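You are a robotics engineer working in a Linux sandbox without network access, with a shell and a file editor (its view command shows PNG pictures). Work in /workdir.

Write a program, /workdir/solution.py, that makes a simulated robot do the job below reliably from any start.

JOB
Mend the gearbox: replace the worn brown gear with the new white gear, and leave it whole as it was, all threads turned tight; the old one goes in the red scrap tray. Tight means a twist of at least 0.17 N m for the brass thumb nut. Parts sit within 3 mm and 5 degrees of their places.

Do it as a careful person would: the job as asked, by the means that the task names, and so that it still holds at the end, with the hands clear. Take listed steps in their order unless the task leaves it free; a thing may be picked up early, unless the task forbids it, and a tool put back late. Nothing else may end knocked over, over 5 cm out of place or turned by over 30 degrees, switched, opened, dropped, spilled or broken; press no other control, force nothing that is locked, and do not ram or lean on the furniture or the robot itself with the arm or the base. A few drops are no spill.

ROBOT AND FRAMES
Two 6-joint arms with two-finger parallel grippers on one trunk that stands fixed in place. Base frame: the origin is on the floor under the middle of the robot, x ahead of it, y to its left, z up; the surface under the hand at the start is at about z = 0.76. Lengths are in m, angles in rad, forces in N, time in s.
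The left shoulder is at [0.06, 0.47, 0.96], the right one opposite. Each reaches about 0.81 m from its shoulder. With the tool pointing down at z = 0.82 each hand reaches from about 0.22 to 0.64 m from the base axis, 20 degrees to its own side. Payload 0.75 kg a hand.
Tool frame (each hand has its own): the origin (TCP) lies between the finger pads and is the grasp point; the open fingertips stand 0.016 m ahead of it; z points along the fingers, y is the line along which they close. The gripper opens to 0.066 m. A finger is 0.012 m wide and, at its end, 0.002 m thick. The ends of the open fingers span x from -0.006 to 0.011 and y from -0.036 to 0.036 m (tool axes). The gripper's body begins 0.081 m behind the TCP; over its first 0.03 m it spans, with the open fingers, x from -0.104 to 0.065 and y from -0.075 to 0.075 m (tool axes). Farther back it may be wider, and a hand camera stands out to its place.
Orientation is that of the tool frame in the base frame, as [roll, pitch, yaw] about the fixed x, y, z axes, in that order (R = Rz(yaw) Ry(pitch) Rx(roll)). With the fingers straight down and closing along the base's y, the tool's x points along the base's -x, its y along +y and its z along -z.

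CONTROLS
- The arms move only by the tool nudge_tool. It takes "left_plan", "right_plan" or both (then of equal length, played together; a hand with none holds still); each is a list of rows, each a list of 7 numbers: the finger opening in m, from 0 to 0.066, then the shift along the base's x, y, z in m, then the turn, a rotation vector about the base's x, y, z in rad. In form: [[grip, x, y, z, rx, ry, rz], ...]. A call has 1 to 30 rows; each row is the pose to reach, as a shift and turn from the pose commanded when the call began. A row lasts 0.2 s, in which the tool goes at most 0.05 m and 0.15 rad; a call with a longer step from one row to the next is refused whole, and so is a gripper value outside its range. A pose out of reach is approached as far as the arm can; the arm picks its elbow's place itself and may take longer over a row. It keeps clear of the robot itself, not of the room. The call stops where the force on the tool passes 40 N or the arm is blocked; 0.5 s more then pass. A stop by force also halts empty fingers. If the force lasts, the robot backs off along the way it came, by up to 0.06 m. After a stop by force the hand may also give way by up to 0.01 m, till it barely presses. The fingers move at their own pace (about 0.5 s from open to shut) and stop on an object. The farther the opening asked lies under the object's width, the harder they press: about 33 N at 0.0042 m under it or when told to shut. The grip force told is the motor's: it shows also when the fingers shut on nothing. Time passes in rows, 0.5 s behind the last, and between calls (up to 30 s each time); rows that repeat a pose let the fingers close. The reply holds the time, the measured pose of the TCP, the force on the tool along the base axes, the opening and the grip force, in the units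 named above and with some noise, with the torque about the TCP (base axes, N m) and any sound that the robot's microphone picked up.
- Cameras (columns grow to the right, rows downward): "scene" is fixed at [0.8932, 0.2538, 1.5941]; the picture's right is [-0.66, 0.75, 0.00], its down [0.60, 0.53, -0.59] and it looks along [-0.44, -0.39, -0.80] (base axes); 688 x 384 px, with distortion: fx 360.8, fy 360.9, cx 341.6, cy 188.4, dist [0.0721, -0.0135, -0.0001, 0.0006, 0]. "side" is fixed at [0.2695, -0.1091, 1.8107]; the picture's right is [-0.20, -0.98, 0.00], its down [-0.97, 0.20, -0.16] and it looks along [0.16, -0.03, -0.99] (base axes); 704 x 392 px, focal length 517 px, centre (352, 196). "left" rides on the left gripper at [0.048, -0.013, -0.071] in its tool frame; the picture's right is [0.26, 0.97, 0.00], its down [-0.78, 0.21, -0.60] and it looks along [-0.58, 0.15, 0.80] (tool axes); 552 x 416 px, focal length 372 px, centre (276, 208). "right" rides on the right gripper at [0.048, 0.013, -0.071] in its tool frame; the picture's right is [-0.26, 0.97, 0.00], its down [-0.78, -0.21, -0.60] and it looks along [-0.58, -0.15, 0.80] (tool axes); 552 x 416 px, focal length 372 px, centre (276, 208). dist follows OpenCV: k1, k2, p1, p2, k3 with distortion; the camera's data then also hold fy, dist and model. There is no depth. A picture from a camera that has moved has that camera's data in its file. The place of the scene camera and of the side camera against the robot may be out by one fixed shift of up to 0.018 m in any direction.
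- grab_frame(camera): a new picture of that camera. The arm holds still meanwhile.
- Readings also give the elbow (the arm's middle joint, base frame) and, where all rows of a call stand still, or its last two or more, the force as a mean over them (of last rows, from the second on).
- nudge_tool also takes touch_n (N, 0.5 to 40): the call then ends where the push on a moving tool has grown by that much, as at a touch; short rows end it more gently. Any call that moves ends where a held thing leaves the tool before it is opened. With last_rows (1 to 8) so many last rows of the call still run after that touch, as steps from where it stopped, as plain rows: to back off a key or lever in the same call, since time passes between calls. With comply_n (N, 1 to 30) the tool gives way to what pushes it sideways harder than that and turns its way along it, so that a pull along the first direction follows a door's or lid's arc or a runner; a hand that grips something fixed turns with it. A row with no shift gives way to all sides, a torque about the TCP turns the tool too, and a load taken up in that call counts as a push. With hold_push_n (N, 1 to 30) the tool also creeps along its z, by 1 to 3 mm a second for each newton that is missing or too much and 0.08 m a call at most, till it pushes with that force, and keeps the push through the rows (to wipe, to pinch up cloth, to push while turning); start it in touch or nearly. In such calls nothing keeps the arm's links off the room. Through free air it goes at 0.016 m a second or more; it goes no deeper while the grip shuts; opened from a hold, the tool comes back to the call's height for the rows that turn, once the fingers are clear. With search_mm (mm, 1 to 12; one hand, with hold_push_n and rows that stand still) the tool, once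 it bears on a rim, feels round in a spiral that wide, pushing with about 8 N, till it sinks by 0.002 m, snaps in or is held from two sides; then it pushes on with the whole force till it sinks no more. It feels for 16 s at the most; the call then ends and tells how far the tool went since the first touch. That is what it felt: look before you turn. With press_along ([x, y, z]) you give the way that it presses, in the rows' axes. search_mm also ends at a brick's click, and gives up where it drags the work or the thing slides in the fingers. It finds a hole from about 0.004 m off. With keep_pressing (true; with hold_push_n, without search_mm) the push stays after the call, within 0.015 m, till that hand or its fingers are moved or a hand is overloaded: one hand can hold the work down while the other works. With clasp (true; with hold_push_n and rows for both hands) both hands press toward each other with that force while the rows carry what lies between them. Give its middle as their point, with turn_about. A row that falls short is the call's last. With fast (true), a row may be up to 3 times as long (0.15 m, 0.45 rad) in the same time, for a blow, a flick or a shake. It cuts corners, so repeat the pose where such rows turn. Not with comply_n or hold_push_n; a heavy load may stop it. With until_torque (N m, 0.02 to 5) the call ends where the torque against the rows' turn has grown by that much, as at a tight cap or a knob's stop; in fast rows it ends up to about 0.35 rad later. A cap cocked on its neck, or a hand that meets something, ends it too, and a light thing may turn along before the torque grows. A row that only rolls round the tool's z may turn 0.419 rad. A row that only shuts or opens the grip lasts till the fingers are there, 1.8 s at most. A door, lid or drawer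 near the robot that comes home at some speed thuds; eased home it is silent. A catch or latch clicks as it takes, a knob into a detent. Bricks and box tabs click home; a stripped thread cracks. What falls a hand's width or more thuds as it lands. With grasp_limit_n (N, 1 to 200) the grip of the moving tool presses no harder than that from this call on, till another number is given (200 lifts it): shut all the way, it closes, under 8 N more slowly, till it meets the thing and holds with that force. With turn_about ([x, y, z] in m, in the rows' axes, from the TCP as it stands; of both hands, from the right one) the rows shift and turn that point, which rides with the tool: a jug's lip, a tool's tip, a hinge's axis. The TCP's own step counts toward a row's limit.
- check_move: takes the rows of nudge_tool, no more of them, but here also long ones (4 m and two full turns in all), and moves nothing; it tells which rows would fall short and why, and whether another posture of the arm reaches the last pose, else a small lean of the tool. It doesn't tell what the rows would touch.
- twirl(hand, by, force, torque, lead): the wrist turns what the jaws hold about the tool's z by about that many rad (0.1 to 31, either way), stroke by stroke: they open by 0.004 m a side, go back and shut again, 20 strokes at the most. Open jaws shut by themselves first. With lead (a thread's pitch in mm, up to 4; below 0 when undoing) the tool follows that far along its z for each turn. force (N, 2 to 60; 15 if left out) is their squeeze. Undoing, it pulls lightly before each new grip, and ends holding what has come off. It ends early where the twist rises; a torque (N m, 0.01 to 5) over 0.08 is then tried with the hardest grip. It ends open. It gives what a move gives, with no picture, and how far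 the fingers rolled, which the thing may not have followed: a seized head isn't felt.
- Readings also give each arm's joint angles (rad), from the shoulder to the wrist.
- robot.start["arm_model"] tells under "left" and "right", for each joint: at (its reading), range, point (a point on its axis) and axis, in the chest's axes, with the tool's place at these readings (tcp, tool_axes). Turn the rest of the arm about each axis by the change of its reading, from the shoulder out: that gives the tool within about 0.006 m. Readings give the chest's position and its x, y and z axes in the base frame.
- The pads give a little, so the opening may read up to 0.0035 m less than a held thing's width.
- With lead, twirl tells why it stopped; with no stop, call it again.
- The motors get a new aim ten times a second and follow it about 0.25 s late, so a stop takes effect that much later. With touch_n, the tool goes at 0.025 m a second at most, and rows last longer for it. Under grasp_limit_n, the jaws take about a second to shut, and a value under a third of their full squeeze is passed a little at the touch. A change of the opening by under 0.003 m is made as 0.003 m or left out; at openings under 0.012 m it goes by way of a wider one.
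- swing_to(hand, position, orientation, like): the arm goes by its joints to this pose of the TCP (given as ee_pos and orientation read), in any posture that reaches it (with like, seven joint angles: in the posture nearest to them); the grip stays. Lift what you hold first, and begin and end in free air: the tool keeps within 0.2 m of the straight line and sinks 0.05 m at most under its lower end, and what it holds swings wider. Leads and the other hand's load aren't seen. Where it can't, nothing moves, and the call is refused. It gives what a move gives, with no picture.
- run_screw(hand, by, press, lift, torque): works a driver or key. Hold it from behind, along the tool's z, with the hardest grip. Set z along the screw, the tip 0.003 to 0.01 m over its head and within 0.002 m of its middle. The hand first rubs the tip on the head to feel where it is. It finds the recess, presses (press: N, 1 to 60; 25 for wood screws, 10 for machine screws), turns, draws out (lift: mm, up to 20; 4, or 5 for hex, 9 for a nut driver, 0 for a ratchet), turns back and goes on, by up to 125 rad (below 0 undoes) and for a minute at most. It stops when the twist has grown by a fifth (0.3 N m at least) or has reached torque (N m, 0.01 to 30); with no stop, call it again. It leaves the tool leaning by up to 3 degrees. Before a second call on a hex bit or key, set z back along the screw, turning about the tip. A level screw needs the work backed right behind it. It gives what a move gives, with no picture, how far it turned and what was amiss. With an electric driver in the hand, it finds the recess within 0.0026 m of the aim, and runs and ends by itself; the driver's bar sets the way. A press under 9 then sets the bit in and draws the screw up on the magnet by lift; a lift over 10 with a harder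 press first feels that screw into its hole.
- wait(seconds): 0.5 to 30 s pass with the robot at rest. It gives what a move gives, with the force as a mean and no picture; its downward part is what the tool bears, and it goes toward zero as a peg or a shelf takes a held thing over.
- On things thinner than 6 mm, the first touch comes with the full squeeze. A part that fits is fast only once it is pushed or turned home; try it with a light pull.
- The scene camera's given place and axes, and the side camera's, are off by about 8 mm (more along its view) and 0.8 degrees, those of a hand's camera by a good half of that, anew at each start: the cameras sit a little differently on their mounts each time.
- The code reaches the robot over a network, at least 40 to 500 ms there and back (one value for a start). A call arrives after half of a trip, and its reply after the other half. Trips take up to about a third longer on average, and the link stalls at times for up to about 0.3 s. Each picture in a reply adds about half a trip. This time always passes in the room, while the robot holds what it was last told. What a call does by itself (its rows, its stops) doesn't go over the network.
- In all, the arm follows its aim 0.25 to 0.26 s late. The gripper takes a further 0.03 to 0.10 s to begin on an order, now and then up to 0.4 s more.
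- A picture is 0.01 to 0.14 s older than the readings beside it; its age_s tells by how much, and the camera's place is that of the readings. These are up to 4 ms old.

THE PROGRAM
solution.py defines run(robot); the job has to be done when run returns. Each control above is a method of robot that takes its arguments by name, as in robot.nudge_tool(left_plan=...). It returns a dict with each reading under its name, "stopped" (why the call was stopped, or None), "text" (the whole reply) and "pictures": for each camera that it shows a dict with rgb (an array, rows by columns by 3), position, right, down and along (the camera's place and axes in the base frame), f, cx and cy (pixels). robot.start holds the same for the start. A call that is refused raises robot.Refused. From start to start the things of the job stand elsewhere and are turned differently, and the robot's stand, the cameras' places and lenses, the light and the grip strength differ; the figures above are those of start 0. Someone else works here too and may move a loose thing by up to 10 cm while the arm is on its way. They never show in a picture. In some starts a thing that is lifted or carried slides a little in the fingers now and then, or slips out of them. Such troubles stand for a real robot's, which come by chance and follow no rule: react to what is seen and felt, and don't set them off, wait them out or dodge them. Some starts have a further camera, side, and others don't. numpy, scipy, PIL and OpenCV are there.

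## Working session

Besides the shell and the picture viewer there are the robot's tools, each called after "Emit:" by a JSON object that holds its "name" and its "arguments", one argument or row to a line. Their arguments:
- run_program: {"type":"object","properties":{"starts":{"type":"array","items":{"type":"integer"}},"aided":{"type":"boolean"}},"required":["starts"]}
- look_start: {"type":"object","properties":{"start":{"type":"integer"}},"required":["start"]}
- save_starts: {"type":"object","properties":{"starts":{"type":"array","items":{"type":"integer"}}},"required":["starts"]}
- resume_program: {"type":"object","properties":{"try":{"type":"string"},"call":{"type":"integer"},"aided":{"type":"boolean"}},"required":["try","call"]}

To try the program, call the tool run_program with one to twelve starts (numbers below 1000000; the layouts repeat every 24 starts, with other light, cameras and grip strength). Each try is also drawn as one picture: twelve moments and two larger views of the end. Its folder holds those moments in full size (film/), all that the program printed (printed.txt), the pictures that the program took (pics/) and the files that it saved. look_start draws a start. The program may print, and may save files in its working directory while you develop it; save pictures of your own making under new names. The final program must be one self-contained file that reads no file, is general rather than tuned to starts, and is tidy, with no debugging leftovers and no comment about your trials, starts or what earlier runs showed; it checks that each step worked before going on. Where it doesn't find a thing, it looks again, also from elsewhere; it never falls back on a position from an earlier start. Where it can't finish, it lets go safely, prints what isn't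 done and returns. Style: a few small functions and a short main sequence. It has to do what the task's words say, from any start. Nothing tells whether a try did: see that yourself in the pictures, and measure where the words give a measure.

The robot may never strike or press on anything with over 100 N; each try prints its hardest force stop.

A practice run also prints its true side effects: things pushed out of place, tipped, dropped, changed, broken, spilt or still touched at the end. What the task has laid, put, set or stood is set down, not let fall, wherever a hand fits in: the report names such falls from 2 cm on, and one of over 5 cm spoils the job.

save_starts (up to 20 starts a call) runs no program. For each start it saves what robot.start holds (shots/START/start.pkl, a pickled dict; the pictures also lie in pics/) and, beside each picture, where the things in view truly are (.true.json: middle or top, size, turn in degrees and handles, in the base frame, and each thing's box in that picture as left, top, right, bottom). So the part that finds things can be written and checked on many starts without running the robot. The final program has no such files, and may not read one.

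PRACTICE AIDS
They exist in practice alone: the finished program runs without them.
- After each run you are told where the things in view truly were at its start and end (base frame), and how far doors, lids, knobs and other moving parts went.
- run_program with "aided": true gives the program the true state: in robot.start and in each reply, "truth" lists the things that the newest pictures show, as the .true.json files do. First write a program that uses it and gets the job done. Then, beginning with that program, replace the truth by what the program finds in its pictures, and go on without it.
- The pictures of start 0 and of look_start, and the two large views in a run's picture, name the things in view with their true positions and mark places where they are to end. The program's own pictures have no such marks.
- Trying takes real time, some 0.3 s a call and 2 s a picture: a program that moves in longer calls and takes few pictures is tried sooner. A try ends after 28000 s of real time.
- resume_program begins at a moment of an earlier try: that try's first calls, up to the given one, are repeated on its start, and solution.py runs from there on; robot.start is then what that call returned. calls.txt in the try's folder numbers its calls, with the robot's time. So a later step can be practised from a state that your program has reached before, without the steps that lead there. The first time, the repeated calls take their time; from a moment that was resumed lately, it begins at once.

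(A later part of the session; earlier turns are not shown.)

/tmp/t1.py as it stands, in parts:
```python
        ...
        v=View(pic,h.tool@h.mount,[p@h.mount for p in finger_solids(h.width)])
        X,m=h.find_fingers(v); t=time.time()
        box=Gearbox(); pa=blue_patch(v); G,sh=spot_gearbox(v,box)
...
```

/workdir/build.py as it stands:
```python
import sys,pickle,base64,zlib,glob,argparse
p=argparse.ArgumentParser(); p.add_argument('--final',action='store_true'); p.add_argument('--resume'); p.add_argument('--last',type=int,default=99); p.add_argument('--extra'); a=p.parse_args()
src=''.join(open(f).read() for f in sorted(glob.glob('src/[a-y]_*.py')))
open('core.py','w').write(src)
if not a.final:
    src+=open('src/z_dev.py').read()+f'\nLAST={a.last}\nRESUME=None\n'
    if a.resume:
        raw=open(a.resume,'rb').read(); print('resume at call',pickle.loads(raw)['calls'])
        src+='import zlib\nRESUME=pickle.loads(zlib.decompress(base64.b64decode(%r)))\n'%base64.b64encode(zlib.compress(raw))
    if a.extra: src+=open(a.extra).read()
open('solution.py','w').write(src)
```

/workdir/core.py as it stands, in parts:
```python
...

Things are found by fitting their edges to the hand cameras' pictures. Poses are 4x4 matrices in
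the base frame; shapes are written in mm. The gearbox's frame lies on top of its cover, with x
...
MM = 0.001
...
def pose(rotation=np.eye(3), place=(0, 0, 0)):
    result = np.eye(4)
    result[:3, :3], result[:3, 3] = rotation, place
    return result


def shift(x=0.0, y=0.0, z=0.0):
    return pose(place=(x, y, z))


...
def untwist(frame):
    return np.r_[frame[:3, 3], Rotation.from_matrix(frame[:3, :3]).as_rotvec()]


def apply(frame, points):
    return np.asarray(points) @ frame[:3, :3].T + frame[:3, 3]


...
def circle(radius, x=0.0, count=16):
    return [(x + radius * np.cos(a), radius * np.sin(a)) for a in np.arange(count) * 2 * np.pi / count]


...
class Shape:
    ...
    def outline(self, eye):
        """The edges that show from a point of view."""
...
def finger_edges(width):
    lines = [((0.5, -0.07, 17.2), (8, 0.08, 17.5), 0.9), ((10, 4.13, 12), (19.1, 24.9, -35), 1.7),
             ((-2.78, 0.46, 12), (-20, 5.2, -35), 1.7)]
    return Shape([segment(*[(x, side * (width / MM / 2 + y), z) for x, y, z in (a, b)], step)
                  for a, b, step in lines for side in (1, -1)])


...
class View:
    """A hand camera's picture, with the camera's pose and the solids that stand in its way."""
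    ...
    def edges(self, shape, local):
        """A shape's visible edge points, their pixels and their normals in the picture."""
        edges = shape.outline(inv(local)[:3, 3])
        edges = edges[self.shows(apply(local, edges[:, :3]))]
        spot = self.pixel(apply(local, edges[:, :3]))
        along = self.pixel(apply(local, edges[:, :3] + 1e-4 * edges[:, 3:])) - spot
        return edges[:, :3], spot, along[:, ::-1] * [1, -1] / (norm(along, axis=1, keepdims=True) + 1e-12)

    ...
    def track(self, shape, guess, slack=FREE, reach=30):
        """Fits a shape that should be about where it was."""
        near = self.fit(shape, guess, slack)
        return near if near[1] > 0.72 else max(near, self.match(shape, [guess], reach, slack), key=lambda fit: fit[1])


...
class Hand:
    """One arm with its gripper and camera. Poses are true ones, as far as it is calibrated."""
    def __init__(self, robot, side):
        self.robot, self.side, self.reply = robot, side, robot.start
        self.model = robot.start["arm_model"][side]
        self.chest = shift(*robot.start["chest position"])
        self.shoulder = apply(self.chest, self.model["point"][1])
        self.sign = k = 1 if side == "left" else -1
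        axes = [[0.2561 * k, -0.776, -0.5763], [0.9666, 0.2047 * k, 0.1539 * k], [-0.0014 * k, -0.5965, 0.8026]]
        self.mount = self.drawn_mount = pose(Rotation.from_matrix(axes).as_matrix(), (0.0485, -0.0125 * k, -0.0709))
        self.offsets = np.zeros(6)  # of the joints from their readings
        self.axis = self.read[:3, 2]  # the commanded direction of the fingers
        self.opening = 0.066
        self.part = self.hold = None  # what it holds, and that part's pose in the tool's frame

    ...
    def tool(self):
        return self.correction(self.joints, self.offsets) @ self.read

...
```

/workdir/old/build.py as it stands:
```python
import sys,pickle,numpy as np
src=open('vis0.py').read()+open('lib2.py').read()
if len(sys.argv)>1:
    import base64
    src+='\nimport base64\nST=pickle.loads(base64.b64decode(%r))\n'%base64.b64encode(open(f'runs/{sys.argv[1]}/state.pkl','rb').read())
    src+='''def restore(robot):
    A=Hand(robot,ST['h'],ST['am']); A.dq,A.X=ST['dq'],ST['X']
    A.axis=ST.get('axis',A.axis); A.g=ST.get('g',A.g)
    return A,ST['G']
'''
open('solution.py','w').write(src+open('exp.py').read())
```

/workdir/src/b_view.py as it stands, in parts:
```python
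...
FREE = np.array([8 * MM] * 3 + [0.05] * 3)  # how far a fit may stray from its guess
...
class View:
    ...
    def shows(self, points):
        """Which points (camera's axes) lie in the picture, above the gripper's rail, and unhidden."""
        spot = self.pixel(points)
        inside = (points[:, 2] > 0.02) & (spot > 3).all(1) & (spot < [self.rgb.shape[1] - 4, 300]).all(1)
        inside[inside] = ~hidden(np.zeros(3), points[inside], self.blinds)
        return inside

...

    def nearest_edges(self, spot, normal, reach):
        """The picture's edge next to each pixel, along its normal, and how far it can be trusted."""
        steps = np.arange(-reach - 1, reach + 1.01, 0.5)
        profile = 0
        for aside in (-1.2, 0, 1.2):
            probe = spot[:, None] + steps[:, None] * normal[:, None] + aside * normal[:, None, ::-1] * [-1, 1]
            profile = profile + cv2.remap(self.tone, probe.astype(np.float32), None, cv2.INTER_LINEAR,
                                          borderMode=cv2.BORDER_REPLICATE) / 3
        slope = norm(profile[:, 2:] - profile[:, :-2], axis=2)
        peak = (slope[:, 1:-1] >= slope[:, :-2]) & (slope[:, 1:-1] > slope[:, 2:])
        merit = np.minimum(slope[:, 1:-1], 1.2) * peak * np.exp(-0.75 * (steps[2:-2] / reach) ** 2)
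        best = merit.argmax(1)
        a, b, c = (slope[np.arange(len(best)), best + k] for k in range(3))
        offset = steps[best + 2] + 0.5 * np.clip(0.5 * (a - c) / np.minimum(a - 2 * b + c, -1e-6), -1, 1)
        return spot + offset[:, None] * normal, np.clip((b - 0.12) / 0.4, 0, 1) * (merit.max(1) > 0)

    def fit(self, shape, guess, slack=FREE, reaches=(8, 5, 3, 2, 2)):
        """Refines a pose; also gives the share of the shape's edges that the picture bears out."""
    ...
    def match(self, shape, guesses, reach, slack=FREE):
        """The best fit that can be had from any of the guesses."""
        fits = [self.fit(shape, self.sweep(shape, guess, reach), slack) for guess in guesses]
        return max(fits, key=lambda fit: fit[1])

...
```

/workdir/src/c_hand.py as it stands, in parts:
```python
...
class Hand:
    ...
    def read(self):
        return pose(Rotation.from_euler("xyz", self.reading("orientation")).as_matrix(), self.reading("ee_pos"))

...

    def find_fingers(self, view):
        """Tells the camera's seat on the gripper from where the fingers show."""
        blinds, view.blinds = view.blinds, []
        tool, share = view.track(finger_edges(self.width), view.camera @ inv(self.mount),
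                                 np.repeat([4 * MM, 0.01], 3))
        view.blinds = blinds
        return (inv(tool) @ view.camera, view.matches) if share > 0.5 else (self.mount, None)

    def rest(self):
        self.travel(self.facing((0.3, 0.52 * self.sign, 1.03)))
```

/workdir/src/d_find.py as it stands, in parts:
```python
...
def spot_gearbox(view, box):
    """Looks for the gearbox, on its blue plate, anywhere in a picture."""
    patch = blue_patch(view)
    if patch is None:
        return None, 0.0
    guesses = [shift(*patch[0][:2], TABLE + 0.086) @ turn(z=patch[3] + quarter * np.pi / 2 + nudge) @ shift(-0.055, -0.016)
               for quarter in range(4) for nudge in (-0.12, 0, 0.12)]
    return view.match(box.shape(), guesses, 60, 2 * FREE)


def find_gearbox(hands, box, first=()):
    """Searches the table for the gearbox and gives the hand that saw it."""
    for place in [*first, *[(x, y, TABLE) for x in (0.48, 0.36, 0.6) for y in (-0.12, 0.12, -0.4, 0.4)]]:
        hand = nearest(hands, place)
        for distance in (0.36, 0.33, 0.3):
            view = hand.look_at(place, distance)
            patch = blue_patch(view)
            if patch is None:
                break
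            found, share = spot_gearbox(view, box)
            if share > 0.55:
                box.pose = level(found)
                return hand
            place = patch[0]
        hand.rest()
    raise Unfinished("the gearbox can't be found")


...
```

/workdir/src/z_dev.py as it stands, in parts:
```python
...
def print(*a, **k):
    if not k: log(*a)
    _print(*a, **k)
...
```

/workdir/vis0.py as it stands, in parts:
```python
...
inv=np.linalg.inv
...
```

```bash
cd /workdir && cat > /tmp/t2.py <<'E'
import sys,pickle,json,time; sys.path.insert(0,'/workdir')
from core import *
np.set_printoptions(precision=3,suppress=True)
class R: pass
ims=[]
for s,side in ((11,'left'),(11,'right'),(25,'right'),(17,'right'),(39,'right'),(24,'left'),(7,'left'),(1,'right'),(27,'right'),(22,'left'),(10,'left'),(18,'left')):
    r=R(); r.start=pickle.load(open(f'/workdir/shots/{s}/start.pkl','rb'))
    h=Hand(r,side); pic=r.start['pictures'][side]
    C=pose(np.array([pic['right'],pic['down'],pic['along']]).T,pic['position']); print(s,side,untwist(inv(h.mount)@inv(h.read)@C)*1000,pic['f'],pic['cx'],pic.get('dist'),h.width)
    v=View(pic,h.tool@h.mount,[])
    T,sh=v.track(finger_edges(h.width),h.tool,np.repeat([4*MM,.01],3)); print('   ',sh,untwist(inv(h.mount)@inv(T)@v.camera)*1000)
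    im=(255*(v.rgb[:,:,::-1]/255)**.6).astype(np.uint8).copy()
    for u in v.edges(finger_edges(h.width),inv(v.camera)@T)[1]: cv2.circle(im,tuple((u*16).astype(int)),12,(0,255,0),-1,cv2.LINE_AA,4)
    ims.append(im[60:])
cv2.imwrite('/workdir/v/a.png',np.vstack([np.hstack(ims[i:i+3]) for i in (0,3,6,9)]))
E
python /tmp/t2.py
```

```text
11 left [-0.254  1.3    0.754  0.82  -3.558  0.656] 371.5 276.0 None 0.0659
    0.5 [ 3.792  0.018  1.758  9.782 -4.176  4.867]
11 right [ 0.915  0.366  0.54  -0.21  -0.516  0.683] 371.5 276.0 None 0.0659
    0.4270833333333333 [ 1.526  0.427 -1.19   1.4    4.179 -1.537]
25 right [ 0.242  0.287  0.599  0.798  2.416 -1.051] 371.5 276.0 None 0.066
    0.22 [-6.08   5.51   0.976 -7.947 -0.207 -9.957]
17 right [ 0.799 -0.37   0.125  0.133  3.083  1.784] 371.5 276.0 None 0.066
    0.5113636363636364 [ 1.497 -4.52  -0.685  8.642 -6.893 -1.996]
39 right [ 0.549 -0.13   0.403 -0.465  0.981  3.972] 371.5 276.0 None 0.0659
    0.5494505494505495 [ 2.633 -1.557  2.686  2.111 -2.466 16.075]
24 left [-1.116  0.523  0.114 -0.408 -0.675  1.085] 371.5 276.0 None 0.0659
    0.6666666666666666 [ 0.117 -1.262  6.841  9.818 -3.562  5.443]
7 left [-0.802 -0.404 -0.106 -0.479 -1.679 -1.486] 371.5 276.0 None 0.0659
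    0.6222222222222222 [ 8.359 -2.653  1.21   0.472 -7.491 16.205]
1 right [0.232 0.024 0.564 1.764 3.056 0.846] 371.5 276.0 None 0.066
    0.5894736842105263 [ -4.468   3.269   2.363   8.142  19.406 -14.761]
27 right [ 0.456  0.267  0.682 -0.204  0.941  0.235] 371.5 276.0 None 0.0659
    0.6111111111111112 [ 1.093 -2.892  0.357  9.094 -7.403 -2.211]
22 left [-1.337  1.125  0.412 -0.469 -2.124  1.029] 371.5 276.0 None 0.066
    0.9523809523809523 [-0.042  3.451 -6.129  6.179  9.352 -0.167]
10 left [-0.477  1.065  0.905  0.791 -1.557 -1.108] 371.5 276.0 None 0.066
    0.6176470588235294 [  3.453   6.385   0.005   5.283 -20.755   5.5  ]
18 left [-0.932  0.039 -0.118  0.184 -1.021 -1.472] 371.5 276.0 None 0.066
    0.6818181818181818 [-5.729 -3.663  2.245  4.461  2.023  8.583]
```

View /workdir/v/a.png

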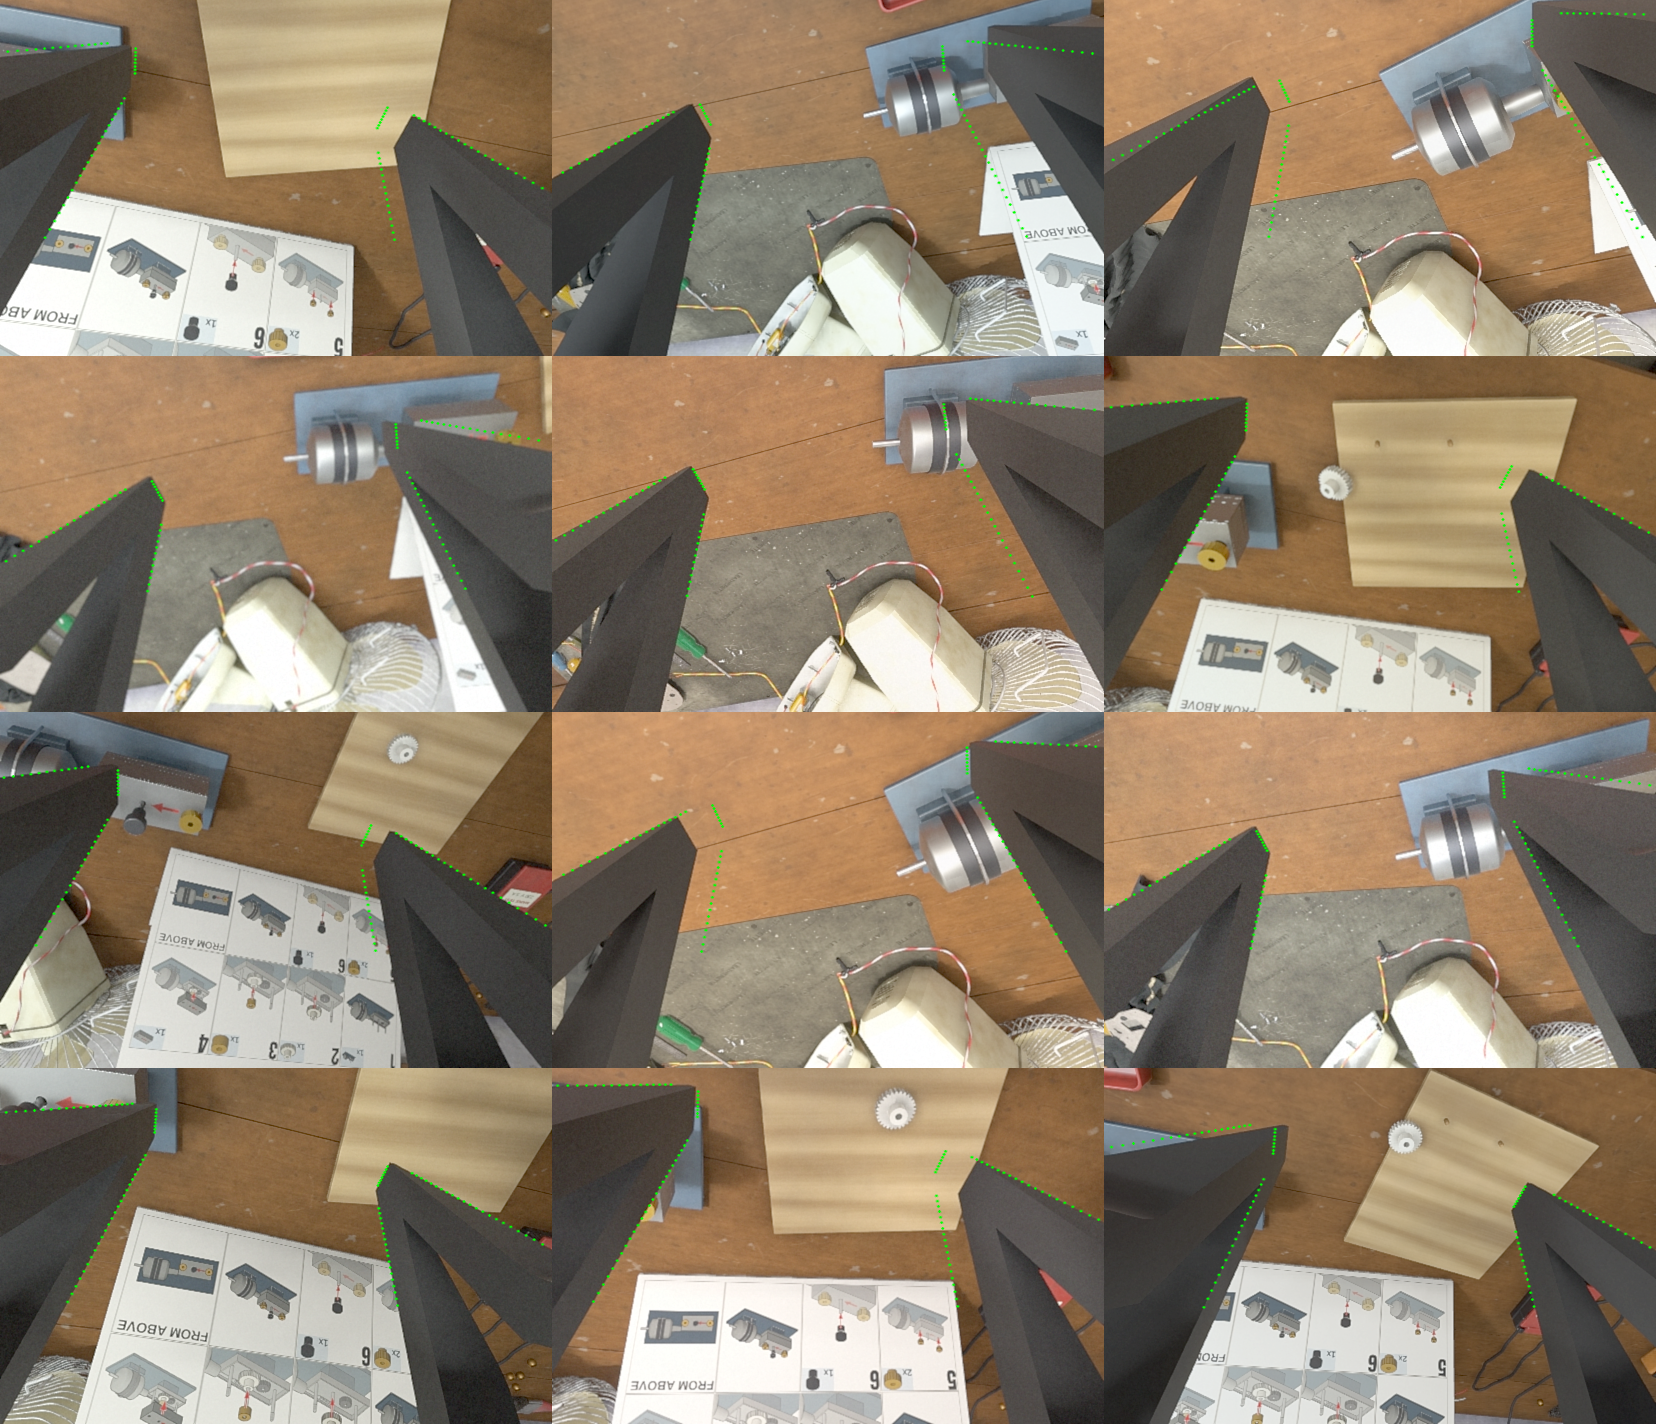

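```bash
cd /workdir && python - <<'E'
import re
p='src/c_hand.py'; s=open(p).read()
a=s.index("    def find_fingers"); b=s.index("    def rest")
s=s[:a]+'''    def find_fingers(self, view):
        """Tells the camera's seat on the gripper from where the fingers show."""
        blinds, view.blinds = view.blinds, []
        shape, slack = finger_edges(self.width), np.repeat([5 * MM, 0.01], 3)
        guesses = [view.camera @ shift(z=depth * MM) @ inv(self.mount) for depth in range(-12, 13, 3)]
        tool, share = view.fit(shape, view.match(shape, guesses, 40, slack)[0], slack, (2, 2))
        view.blinds = blinds
        return (inv(tool) @ view.camera, view.matches) if share > 0.7 else (self.mount, None)

'''+s[b:]
open(p,'w').write(s)
p='src/d_find.py'; s=open(p).read()
s=s.replace('''    return view.match(box.shape(), guesses, 60, 2 * FREE)
''','''    shape = box.shape()
    fits = [view.match(shape, [guess], 60, 2 * FREE) for guess in guesses]
    return max(((found, share * min(1, 1.6 * view.share_shown(shape, found))) for found, share in fits),
               key=lambda fit: fit[1])
''').replace("if share > 0.55:\n                box.pose","if share > 0.72:\n                box.pose")
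open(p,'w').write(s)
p='src/b_view.py'; s=open(p).read()
s=s.replace('''    def nearest_edges(''','''    def share_shown(self, shape, frame):
        local = inv(self.camera) @ frame
        return self.shows(apply(local, shape.outline(inv(local)[:3, 3])[:, :3])).mean()

    def nearest_edges(''')
open(p,'w').write(s)
E
python build.py && sed -i "s/print(s,side\[0\],'fing'.*/print(s,side[0],'fing',m and len(m[0]),(X[:3,3]*1000).round(1),np.degrees(untwist(inv(h.mount)@X)[3:]).round(1),'|',round(sh,2),sh>.55 and (G[:3,3],round(np.degrees(heading(G)))),sh>.55 and c and (c[0]['centre'],c[0]['yaw']))/; s/X,m=h.find_fingers(v);/X,m=h.find_fingers(v); v.blinds=[p@X for p in finger_solids(h.width)];/" /tmp/t1.py && python /tmp/t1.py | sed 's/array//g; s/np.float64//g; s/False False//' | cut -c1-200 | paste - - | column -t -s$'\t'
```

```text
bash: column: command not found
```

```bash
cd /workdir && python /tmp/t1.py | sed 's/array//g; s/np.float64//g; s/False False//; s/  */ /g' | cut -c1-200 | paste - -
```

```text
0 l fing 96 [ 49.8 -13.8 -76.1] [ 0.5 -0.1 0. ] | 0.0 	0 r fing 86 [ 43.9 14.9 -68.7] [ 0.1 -0.3 -0.2] | 0.29 
1 l fing 82 [ 51.5 -11.9 -67.6] [0.1 0.4 0.3] | 0.0 	1 r fing 70 [ 41.6 12.1 -57.8] [ 0.1 -0.2 0.3] | 0.42 
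2 l fing 83 [ 48.1 -13.7 -66.6] [-0.2 0.1 0.2] | 0.0 	2 r fing 79 [ 46.8 15.7 -69.4] [ 0.5 0.3 -0.1] | 0.27 
3 l fing 86 [ 46.1 -10.5 -68. ] [ 0.3 0.7 -0.1] | 0.15 	3 r fing 82 [ 46.7 14.8 -65.7] [-0.1 0. -0.2] | 0.34 
4 l fing 95 [ 50.9 -18.7 -76. ] [0.5 0.3 0.1] | 0.56 (([0.47 , 0.174, 0.842]), 94) ([0.46, 0.153, 0.831], -87.0)	4 r fing 93 [ 51.3 10.4 -73.6] [ 0.2 -0.5 0.4] | 0.43 
5 l fing 89 [ 49.5 -9.8 -71.6] [ 0.2 0.2 -0.4] | 0.41 	5 r fing 88 [ 53.3 8.3 -71.9] [ 0.4 -0. 0.1] | 0.78 (([ 0.489, -0.071, 0.841]), -102) ([0.484, -0.069, 0.831], -100.0)
6 l fing 87 [ 47. -15.4 -68.9] [-0. 0. -0.1] | 0.3 	6 r fing 90 [ 49.5 12.7 -72.3] [ 0.7 -0.1 0.4] | 0.58 (([ 0.456, -0.042, 0.835]), -79) ([0.459, -0.029, 0.831], -81.0)
7 l fing 73 [ 49.1 -7. -62.1] [ 0.4 -0.1 -0. ] | 0.88 (([0.457, 0.118, 0.846]), -94) ([0.491, 0.145, 0.831], -93.0)	7 r fing 93 [ 49.9 20.3 -75.8] [-0.1 -0. 0.1] | 0.34 
8 l fing 85 [ 55.9 -15.9 -73.6] [ 0. 0.2 -0.3] | 0.0 	8 r fing 90 [ 44.8 9. -71.4] [ 0.2 -0.2 -0.1] | 0.32 
9 l fing 76 [ 47.5 -11.5 -65. ] [ 0.4 0. -0.3] | 0.51 	9 r fing 76 [ 45.5 13.2 -63.3] [ 0.5 -0.4 -0. ] | 0.49 
10 l fing 77 [ 40.6 -12.1 -62.3] [ 0.1 -0.1 -0.5] | 0.2 	10 r fing 92 [ 49.7 11.8 -74. ] [ 0. -0.1 -0. ] | 0.46 
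11 l fing 72 [ 45.5 -10.9 -59.9] [ 0.5 0.1 -0.2] | 0.18 	11 r fing 70 [ 41.4 8.5 -57.8] [ 0.4 -0.4 0.6] | 0.29 
12 l fing 98 [ 45.6 -17.8 -76.2] [ 0.4 0.1 -0.3] | 0.0 	12 r fing 80 [ 52.2 9.5 -67.1] [ 0.3 -0.4 0.1] | 0.26 
13 l fing 91 [ 46. -15.4 -72.6] [ 0.3 -0.1 0. ] | 0.0 	13 r fing 100 [ 51.7 11.4 -79.4] [-0. -0. 0.] | 0.34 
14 l fing 92 [ 51.8 -16.3 -73.7] [ 0.4 0.2 -0.2] | 0.0 	14 r fing 83 [ 42.4 14.7 -67.4] [0.2 0.1 0.2] | 0.36 
15 l fing 88 [ 51.4 -11.8 -71. ] [ 0.7 0. -0.3] | 0.0 	15 r fing 93 [ 49. 10.7 -73.6] [0.6 0.2 0.1] | 0.52 
16 l fing 85 [ 50. -16.9 -69.7] [ 0.7 -0.2 0. ] | 0.0 	16 r fing 90 [ 45.8 19.4 -72.6] [ 0.2 0.2 -0.1] | 0.4 
17 l fing 91 [ 49.7 -15. -73.1] [-0.1 0.2 0.1] | 0.0 	17 r fing 88 [ 54.8 15.9 -74.4] [ 0.7 0.4 -0.3] | 0.27 
18 l fing 88 [ 50.4 -20.5 -71.5] [ 0.4 -0.1 0.4] | 0.0 	18 r fing 83 [ 52.4 5.4 -67.9] [ 0.3 -0.3 0. ] | 0.86 (([ 0.522, -0.108, 0.841]), -88) ([0.515, -0.089, 0.831], -88.0)
19 l fing 88 [ 43.5 -15.8 -69.5] [ 0.1 -0.1 0.2] | 0.93 (([0.505, 0.181, 0.853]), -89) ([0.493, 0.161, 0.831], -90.0)	19 r fing 87 [ 45.8 11.2 -70.8] [ 0.3 0.1 -0.3] | 0.0 
20 l fing 78 [ 47.5 -15.7 -67.9] [ 0.7 0.2 -0.4] | 0.13 	20 r fing 79 [ 44.2 11.5 -65.4] [ 0.8 -0.7 0.6] | 0.33 
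21 l fing 84 [ 47.7 -9.7 -67.9] [0.4 0.7 0.1] | 0.3 	21 r fing 90 [ 55.8 17.4 -72.7] [ 0.2 -0.5 0.3] | 0.38 
22 l fing 100 [ 49.3 -12.8 -77.9] [ 0.4 0.6 -0. ] | 0.35 	22 r fing 90 [ 50.7 13.8 -72.1] [ 0.4 0.5 -0.2] | 0.4 
23 l fing 83 [ 46.2 -15.5 -67. ] [ 0.5 0.3 -0. ] | 0.36 	23 r fing 83 [ 48.6 7.5 -66.7] [ 0.1 -0.6 -0.3] | 0.42 
24 l fing 71 [ 43.7 -13.1 -59.2] [ 0.5 0. -0.4] | 0.0 	24 r fing 81 [ 43.8 7.5 -65.1] [ 0.9 -0.4 0.3] | 0.88 (([ 0.519, -0.134, 0.849]), -83) ([0.515, -0.123, 0.831], -80.0)
25 l fing 99 [ 49.4 -13.9 -75.9] [-0.3 0.1 0.1] | 0.62 (([0.46 , 0.089, 0.84 ]), -77) ([0.466, 0.09, 0.831], -79.0)	25 r fing 82 [ 39.4 7.9 -65.7] [ 0. -0.4 0.2] | 0.31 
26 l fing 90 [ 53.8 -6.2 -72.5] [ 0.2 0.3 -0.1] | 0.0 	26 r fing 84 [ 50.7 14.2 -68.7] [ 0.3 -0.3 0. ] | 0.21 
27 l fing 95 [ 54.4 -12.2 -76. ] [1. 0.2 0.6] | 0.31 	27 r fing 93 [ 52.7 16.4 -74.6] [ 0.6 -0.3 -0.2] | 0.41 
28 l fing 86 [ 47.1 -12.8 -68.7] [-0.1 -0. 0.1] | 0.89 (([0.46 , 0.164, 0.844]), -86) ([0.46, 0.153, 0.831], -87.0)	28 r fing 95 [ 49.7 13. -76. ] [0.5 0.5 0.3] | 0.38 
29 l fing 91 [ 55.2 -15.7 -76. ] [ 0.2 -0.3 -0.2] | 0.31 	29 r fing 89 [ 47.3 12.8 -71.8] [0.4 0.1 0.7] | 0.26 
30 l fing 76 [ 48.3 -11.8 -64.5] [ 0.3 0.5 -0.2] | 0.45 	30 r fing 90 [ 48.9 13.9 -73.9] [ 0.4 -0.3 -0.3] | 0.44 
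31 l fing 91 [ 43.3 -8.8 -70.9] [0.2 0.2 0. ] | 0.75 (([0.463, 0.123, 0.844]), -92) ([0.491, 0.145, 0.831], -93.0)	31 r fing 87 [ 47.9 15.9 -68.9] [-0.2 -0.3 0.1] | 0.38 
32 l fing 91 [ 47.1 -6. -71.9] [ 0.3 0.7 -0.4] | 0.25 	32 r fing 100 [ 53.1 12.9 -79.9] [ 0.4 -0.4 0. ] | 0.6 (([ 0.492, -0.157, 0.833]), -86) ([0.488, -0.141, 0.831], -85.0)
33 l fing 86 [ 49.2 -6.4 -68.9] [ 0.3 0.7 -0.1] | 0.51 	33 r fing 82 [ 43.4 14.9 -67.5] [ 0.4 -0.2 0.1] | 0.36 
34 l fing 81 [ 46.7 -12.4 -68.1] [0.7 0.1 0.3] | 0.0 	34 r fing 90 [ 49.3 9.6 -72.7] [ 0.1 -0. 0.3] | 0.2 
35 l fing 85 [ 47.7 -14. -68.5] [ 0.7 -0.2 -0.1] | 0.28 	35 r fing 76 [ 43.3 10.7 -61.8] [ 0.5 -0.2 0.1] | 0.45 
36 l fing 84 [ 43.5 -15.9 -69.6] [ 0.3 -0.3 -0.1] | 0.0 	36 r fing 79 [ 49.8 14.1 -65.6] [ 0.3 -0.3 0.1] | 0.72 (([ 0.456, -0.157, 0.854]), -89) ([0.455, -0.161, 0.831], -89.0)
37 l fing 86 [ 51.5 -13.9 -71.9] [ 0.7 0.1 -0. ] | 0.47 	37 r fing 78 [ 49.3 16.2 -64.7] [ 0.2 -0.1 0.5] | 0.28 
38 l fing 92 [ 53.2 -17. -75. ] [0.5 0.5 0.4] | 0.0 	38 r fing 86 [ 46.4 12.1 -68.4] [-0.2 0. 0.2] | 0.91 (([ 0.482, -0.145, 0.842]), -91) ([0.5, -0.156, 0.831], -90.0)
39 l fing 87 [ 49. -10.4 -69.2] [ 0.4 -0.1 -0.1] | 0.0 	39 r fing 74 [ 45. 12.5 -61.9] [ 0.6 -0.5 -0.4] | 0.31 
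```

```bash
cd /workdir && ls && wc -l src/*.py && cat build.py && cat src/a_geometry.py
```

```text
build.py
core.py
exp.py
lib2.py
mont.py
old
pics
plot.py
runs
shots
solution.py
src
start0
v
vis0.py
  201 src/a_geometry.py
  122 src/b_view.py
  208 src/c_hand.py
  288 src/d_find.py
  456 src/e_job.py
  102 src/z_dev.py
 1377 total
import sys,pickle,base64,zlib,glob,argparse
p=argparse.ArgumentParser(); p.add_argument('--final',action='store_true'); p.add_argument('--resume'); p.add_argument('--last',type=int,default=99); p.add_argument('--extra'); a=p.parse_args()
src=''.join(open(f).read() for f in sorted(glob.glob('src/[a-y]_*.py')))
open('core.py','w').write(src)
if not a.final:
    src+=open('src/z_dev.py').read()+f'\nLAST={a.last}\nRESUME=None\n'
    if a.resume:
        raw=open(a.resume,'rb').read(); print('resume at call',pickle.loads(raw)['calls'])
        src+='import zlib\nRESUME=pickle.loads(zlib.decompress(base64.b64decode(%r)))\n'%base64.b64encode(zlib.compress(raw))
    if a.extra: src+=open(a.extra).read()
open('solution.py','w').write(src)
"""Swaps the gearbox's worn gear for the new one and puts the gearbox together again.

Things are found by fitting their edges to the hand cameras' pictures. Poses are 4x4 matrices in
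the base frame; shapes are written in mm. The gearbox's frame lies on top of its cover, with x
toward the motor. A part's frame lies at the foot of its bore.
"""
import re

import cv2
import numpy as np
from numpy.linalg import inv, norm
from scipy.optimize import least_squares
from scipy.spatial import ConvexHull
from scipy.spatial.transform import Rotation

MM = 0.001
TABLE = 0.76
CARRY = 0.935  # height of the tool at which a held part clears the gearbox


class Unfinished(Exception):
    """A step could not be done."""


class Setback(Exception):
    """A step went wrong and is worth another go."""


# ---------------------------------------------------------------- poses

def pose(rotation=np.eye(3), place=(0, 0, 0)):
    result = np.eye(4)
    result[:3, :3], result[:3, 3] = rotation, place
    return result


def shift(x=0.0, y=0.0, z=0.0):
    return pose(place=(x, y, z))


def turn(x=0.0, y=0.0, z=0.0):
    return pose(Rotation.from_rotvec([x, y, z]).as_matrix())


def twist(vector):
    return shift(*vector[:3]) @ turn(*vector[3:])


def untwist(frame):
    return np.r_[frame[:3, 3], Rotation.from_matrix(frame[:3, :3]).as_rotvec()]


def apply(frame, points):
    return np.asarray(points) @ frame[:3, :3].T + frame[:3, 3]


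def gap(start, end):
    """Shift and rotation vector, along the base's axes, from one pose to another."""
    return np.r_[end[:3, 3] - start[:3, 3], untwist(end @ inv(start))[3:]]


def heading(frame):
    return np.arctan2(frame[1, 0], frame[0, 0])


def tilt(frame):
    return np.arccos(np.clip(frame[2, 2], -1, 1))


def level(frame):
    return shift(*frame[:3, 3]) @ turn(z=heading(frame))


def at_height(frame, z):
    return shift(z=z - frame[2, 3]) @ frame


def wrap(angle):
    return (angle + np.pi) % (2 * np.pi) - np.pi


DOWN = turn(y=np.pi)


# ---------------------------------------------------------------- shapes

def segment(a, b, step=2.0):
    """Points along a straight edge, each followed by the edge's direction."""
    a, b = np.array(a, float), np.array(b, float)
    count = max(1, int(norm(b - a) / step))
    points = a + np.outer((np.arange(count) + 0.5) / count, b - a)
    return np.hstack([points * MM, np.tile((b - a) / norm(b - a), (count, 1))])


def contour(corners, z, step=2.0):
    return np.vstack([segment((*corners[i - 1], z), (*corners[i], z), step) for i in range(len(corners))])


def oblong(x0, x1, y0, y1):
    return [(x0, y0), (x1, y0), (x1, y1), (x0, y1)]


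def circle(radius, x=0.0, count=16):
    return [(x + radius * np.cos(a), radius * np.sin(a)) for a in np.arange(count) * 2 * np.pi / count]


def ring(radius, z, x=0.0):
    count = max(12, int(radius * 3.2))
    return contour(circle(radius / np.cos(np.pi / count), x, count), z, 100)


def solid(points, grow=-0.4):
    """The planes that bound the convex hull of some points."""
    planes = np.unique(ConvexHull(np.array(points) * MM).equations.round(6), axis=0)
    return planes - [0, 0, 0, grow * MM]


def prism(corners, z0, z1):
    return solid([(*corner, z) for corner in corners for z in (z0, z1)])


def hidden(eye, points, solids):
    result = np.zeros(len(points), bool)
    for planes in solids:
        rate = (points - eye) @ planes[:, :3].T + 1e-12
        crossing = -(planes[:, :3] @ eye + planes[:, 3]) / rate
        enter = np.where(rate < 0, crossing, -np.inf).max(1)
        leave = np.where(rate > 0, crossing, np.inf).min(1)
        result |= (enter < leave) & (enter < 1) & (leave > 0)
    return result


class Shape:
    """Sharp edges, upright cylinders (x, radius, z0, z1) and the solids that can hide them."""

    def __init__(self, edges=(), posts=(), solids=()):
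        self.edges, self.posts, self.solids = list(edges), list(posts), list(solids)

    def __add__(self, other):
        return Shape(self.edges + other.edges, self.posts + other.posts, self.solids + other.solids)

    def moved(self, x, z):
        return Shape([edge + [x * MM, 0, z * MM, 0, 0, 0] for edge in self.edges],
                     [(at + x, radius, z0 + z, z1 + z) for at, radius, z0, z1 in self.posts],
                     [planes @ shift(-x * MM, 0, -z * MM) for planes in self.solids])

    def outline(self, eye):
        """The edges that show from a point of view."""
        edges = list(self.edges)
        for x, radius, z0, z1 in self.posts:
            way = eye[:2] / MM - [x, 0]
            spread = np.arccos(min(1, radius / (norm(way) + 1e-9)))
            for angle in np.arctan2(way[1], way[0]) + np.array([spread, -spread]):
                flank = x + radius * np.cos(angle), radius * np.sin(angle)
                edges.append(segment((*flank, z0), (*flank, z1)))
        edges = np.vstack(edges)
        return edges[~hidden(eye, edges[:, :3], self.solids)]


def drum(radius, z0, z1):
    return Shape([ring(radius, z0), ring(radius, z1)], [(0, radius, z0, z1)], [prism(circle(radius), z0, z1)])


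def pin(x, radius, top):
    return Shape([ring(2, top, x)], [(x, radius, -37, top - 2)], [prism(circle(radius, x), -40, top - 1)])


def finger_edges(width):
    lines = [((0.5, -0.07, 17.2), (8, 0.08, 17.5), 0.9), ((10, 4.13, 12), (19.1, 24.9, -35), 1.7),
             ((-2.78, 0.46, 12), (-20, 5.2, -35), 1.7)]
    return Shape([segment(*[(x, side * (width / MM / 2 + y), z) for x, y, z in (a, b)], step)
                  for a, b, step in lines for side in (1, -1)])


def finger_solids(width):
    cuts = (17.5, (0, 8.5), 1.5), (12, (-3, 10.2), 4.2), (-55, (-28, 23), 34)
    return [solid([(x, side * (width / MM / 2 + y), z) for z, xs, thick in cuts for x in xs for y in (0, thick)], 0.5)
            for side in (1, -1)]


TEETH = [(radius * np.cos(angle), radius * np.sin(angle)) for k in range(30)
         for radius, angle in zip((15.7, 17.6, 17.6, 15.7), np.radians(12 * k + np.array([-3.6, -1.6, 1.6, 3.6])))]
ARROW = [(-38.8, 1.94), (-20.8, 1.94), (-20.8, 6.7), (-9.2, 0), (-20.8, -6.7), (-20.8, -1.94), (-38.8, -1.94)]
LID = oblong(-65.6, 49.6, -28.05, 28.05)
CASE = oblong(-57.6, 57.6, -28.05, 28.05)
PLATE = oblong(-75.4, 186, -44.3, 75.8)

GEAR = drum(8, 9, 21) + Shape([ring(3.3, 21), contour(TEETH, 9)], solids=[prism(circle(16), 0, 9)])
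COLLAR = drum(10, 0, 12) + Shape([ring(3.3, 12)])
NUT = drum(6, 0, 9) + drum(12.45, 9, 19.2) + Shape([ring(3.07, 19.2)])
KNOB = drum(7, 0, 12) + drum(10.75, 13.5, 25)
COVER = Shape([contour(LID, 30, 2.3), contour(ARROW, 30.5)] + [ring(3.55, 30, x) for x in (-54, 0, 38)],
              solids=[prism(LID, 0, 30)])
FRAME = (Shape([contour(PLATE, -79, 4.2), contour(CASE, -42, 3.8)],
               solids=[prism(CASE, -42, -38), prism(oblong(88, 200, -30, 60), -79, 30),
                       prism(oblong(57, 90, 8, 32), -46, -22)])
         + pin(8, 3, 30) + pin(46, 2.85, 12) + pin(-46, 2.85, 12))
RIM = Shape([contour(oblong(-57.5, 57.5, -28, 28), -30, 2.3), contour(oblong(-55.5, 55.5, -26, 26), -30, 2.3),
             ring(2.3, -29, -21.3)],
            solids=[prism(oblong(-57.5, 57.5, y - 1, y + 1), -42, -30) for y in (-27, 27)]
            + [prism(oblong(x - 1, x + 1, -28, 28), -42, -30) for x in (-56.5, 56.5)])
```

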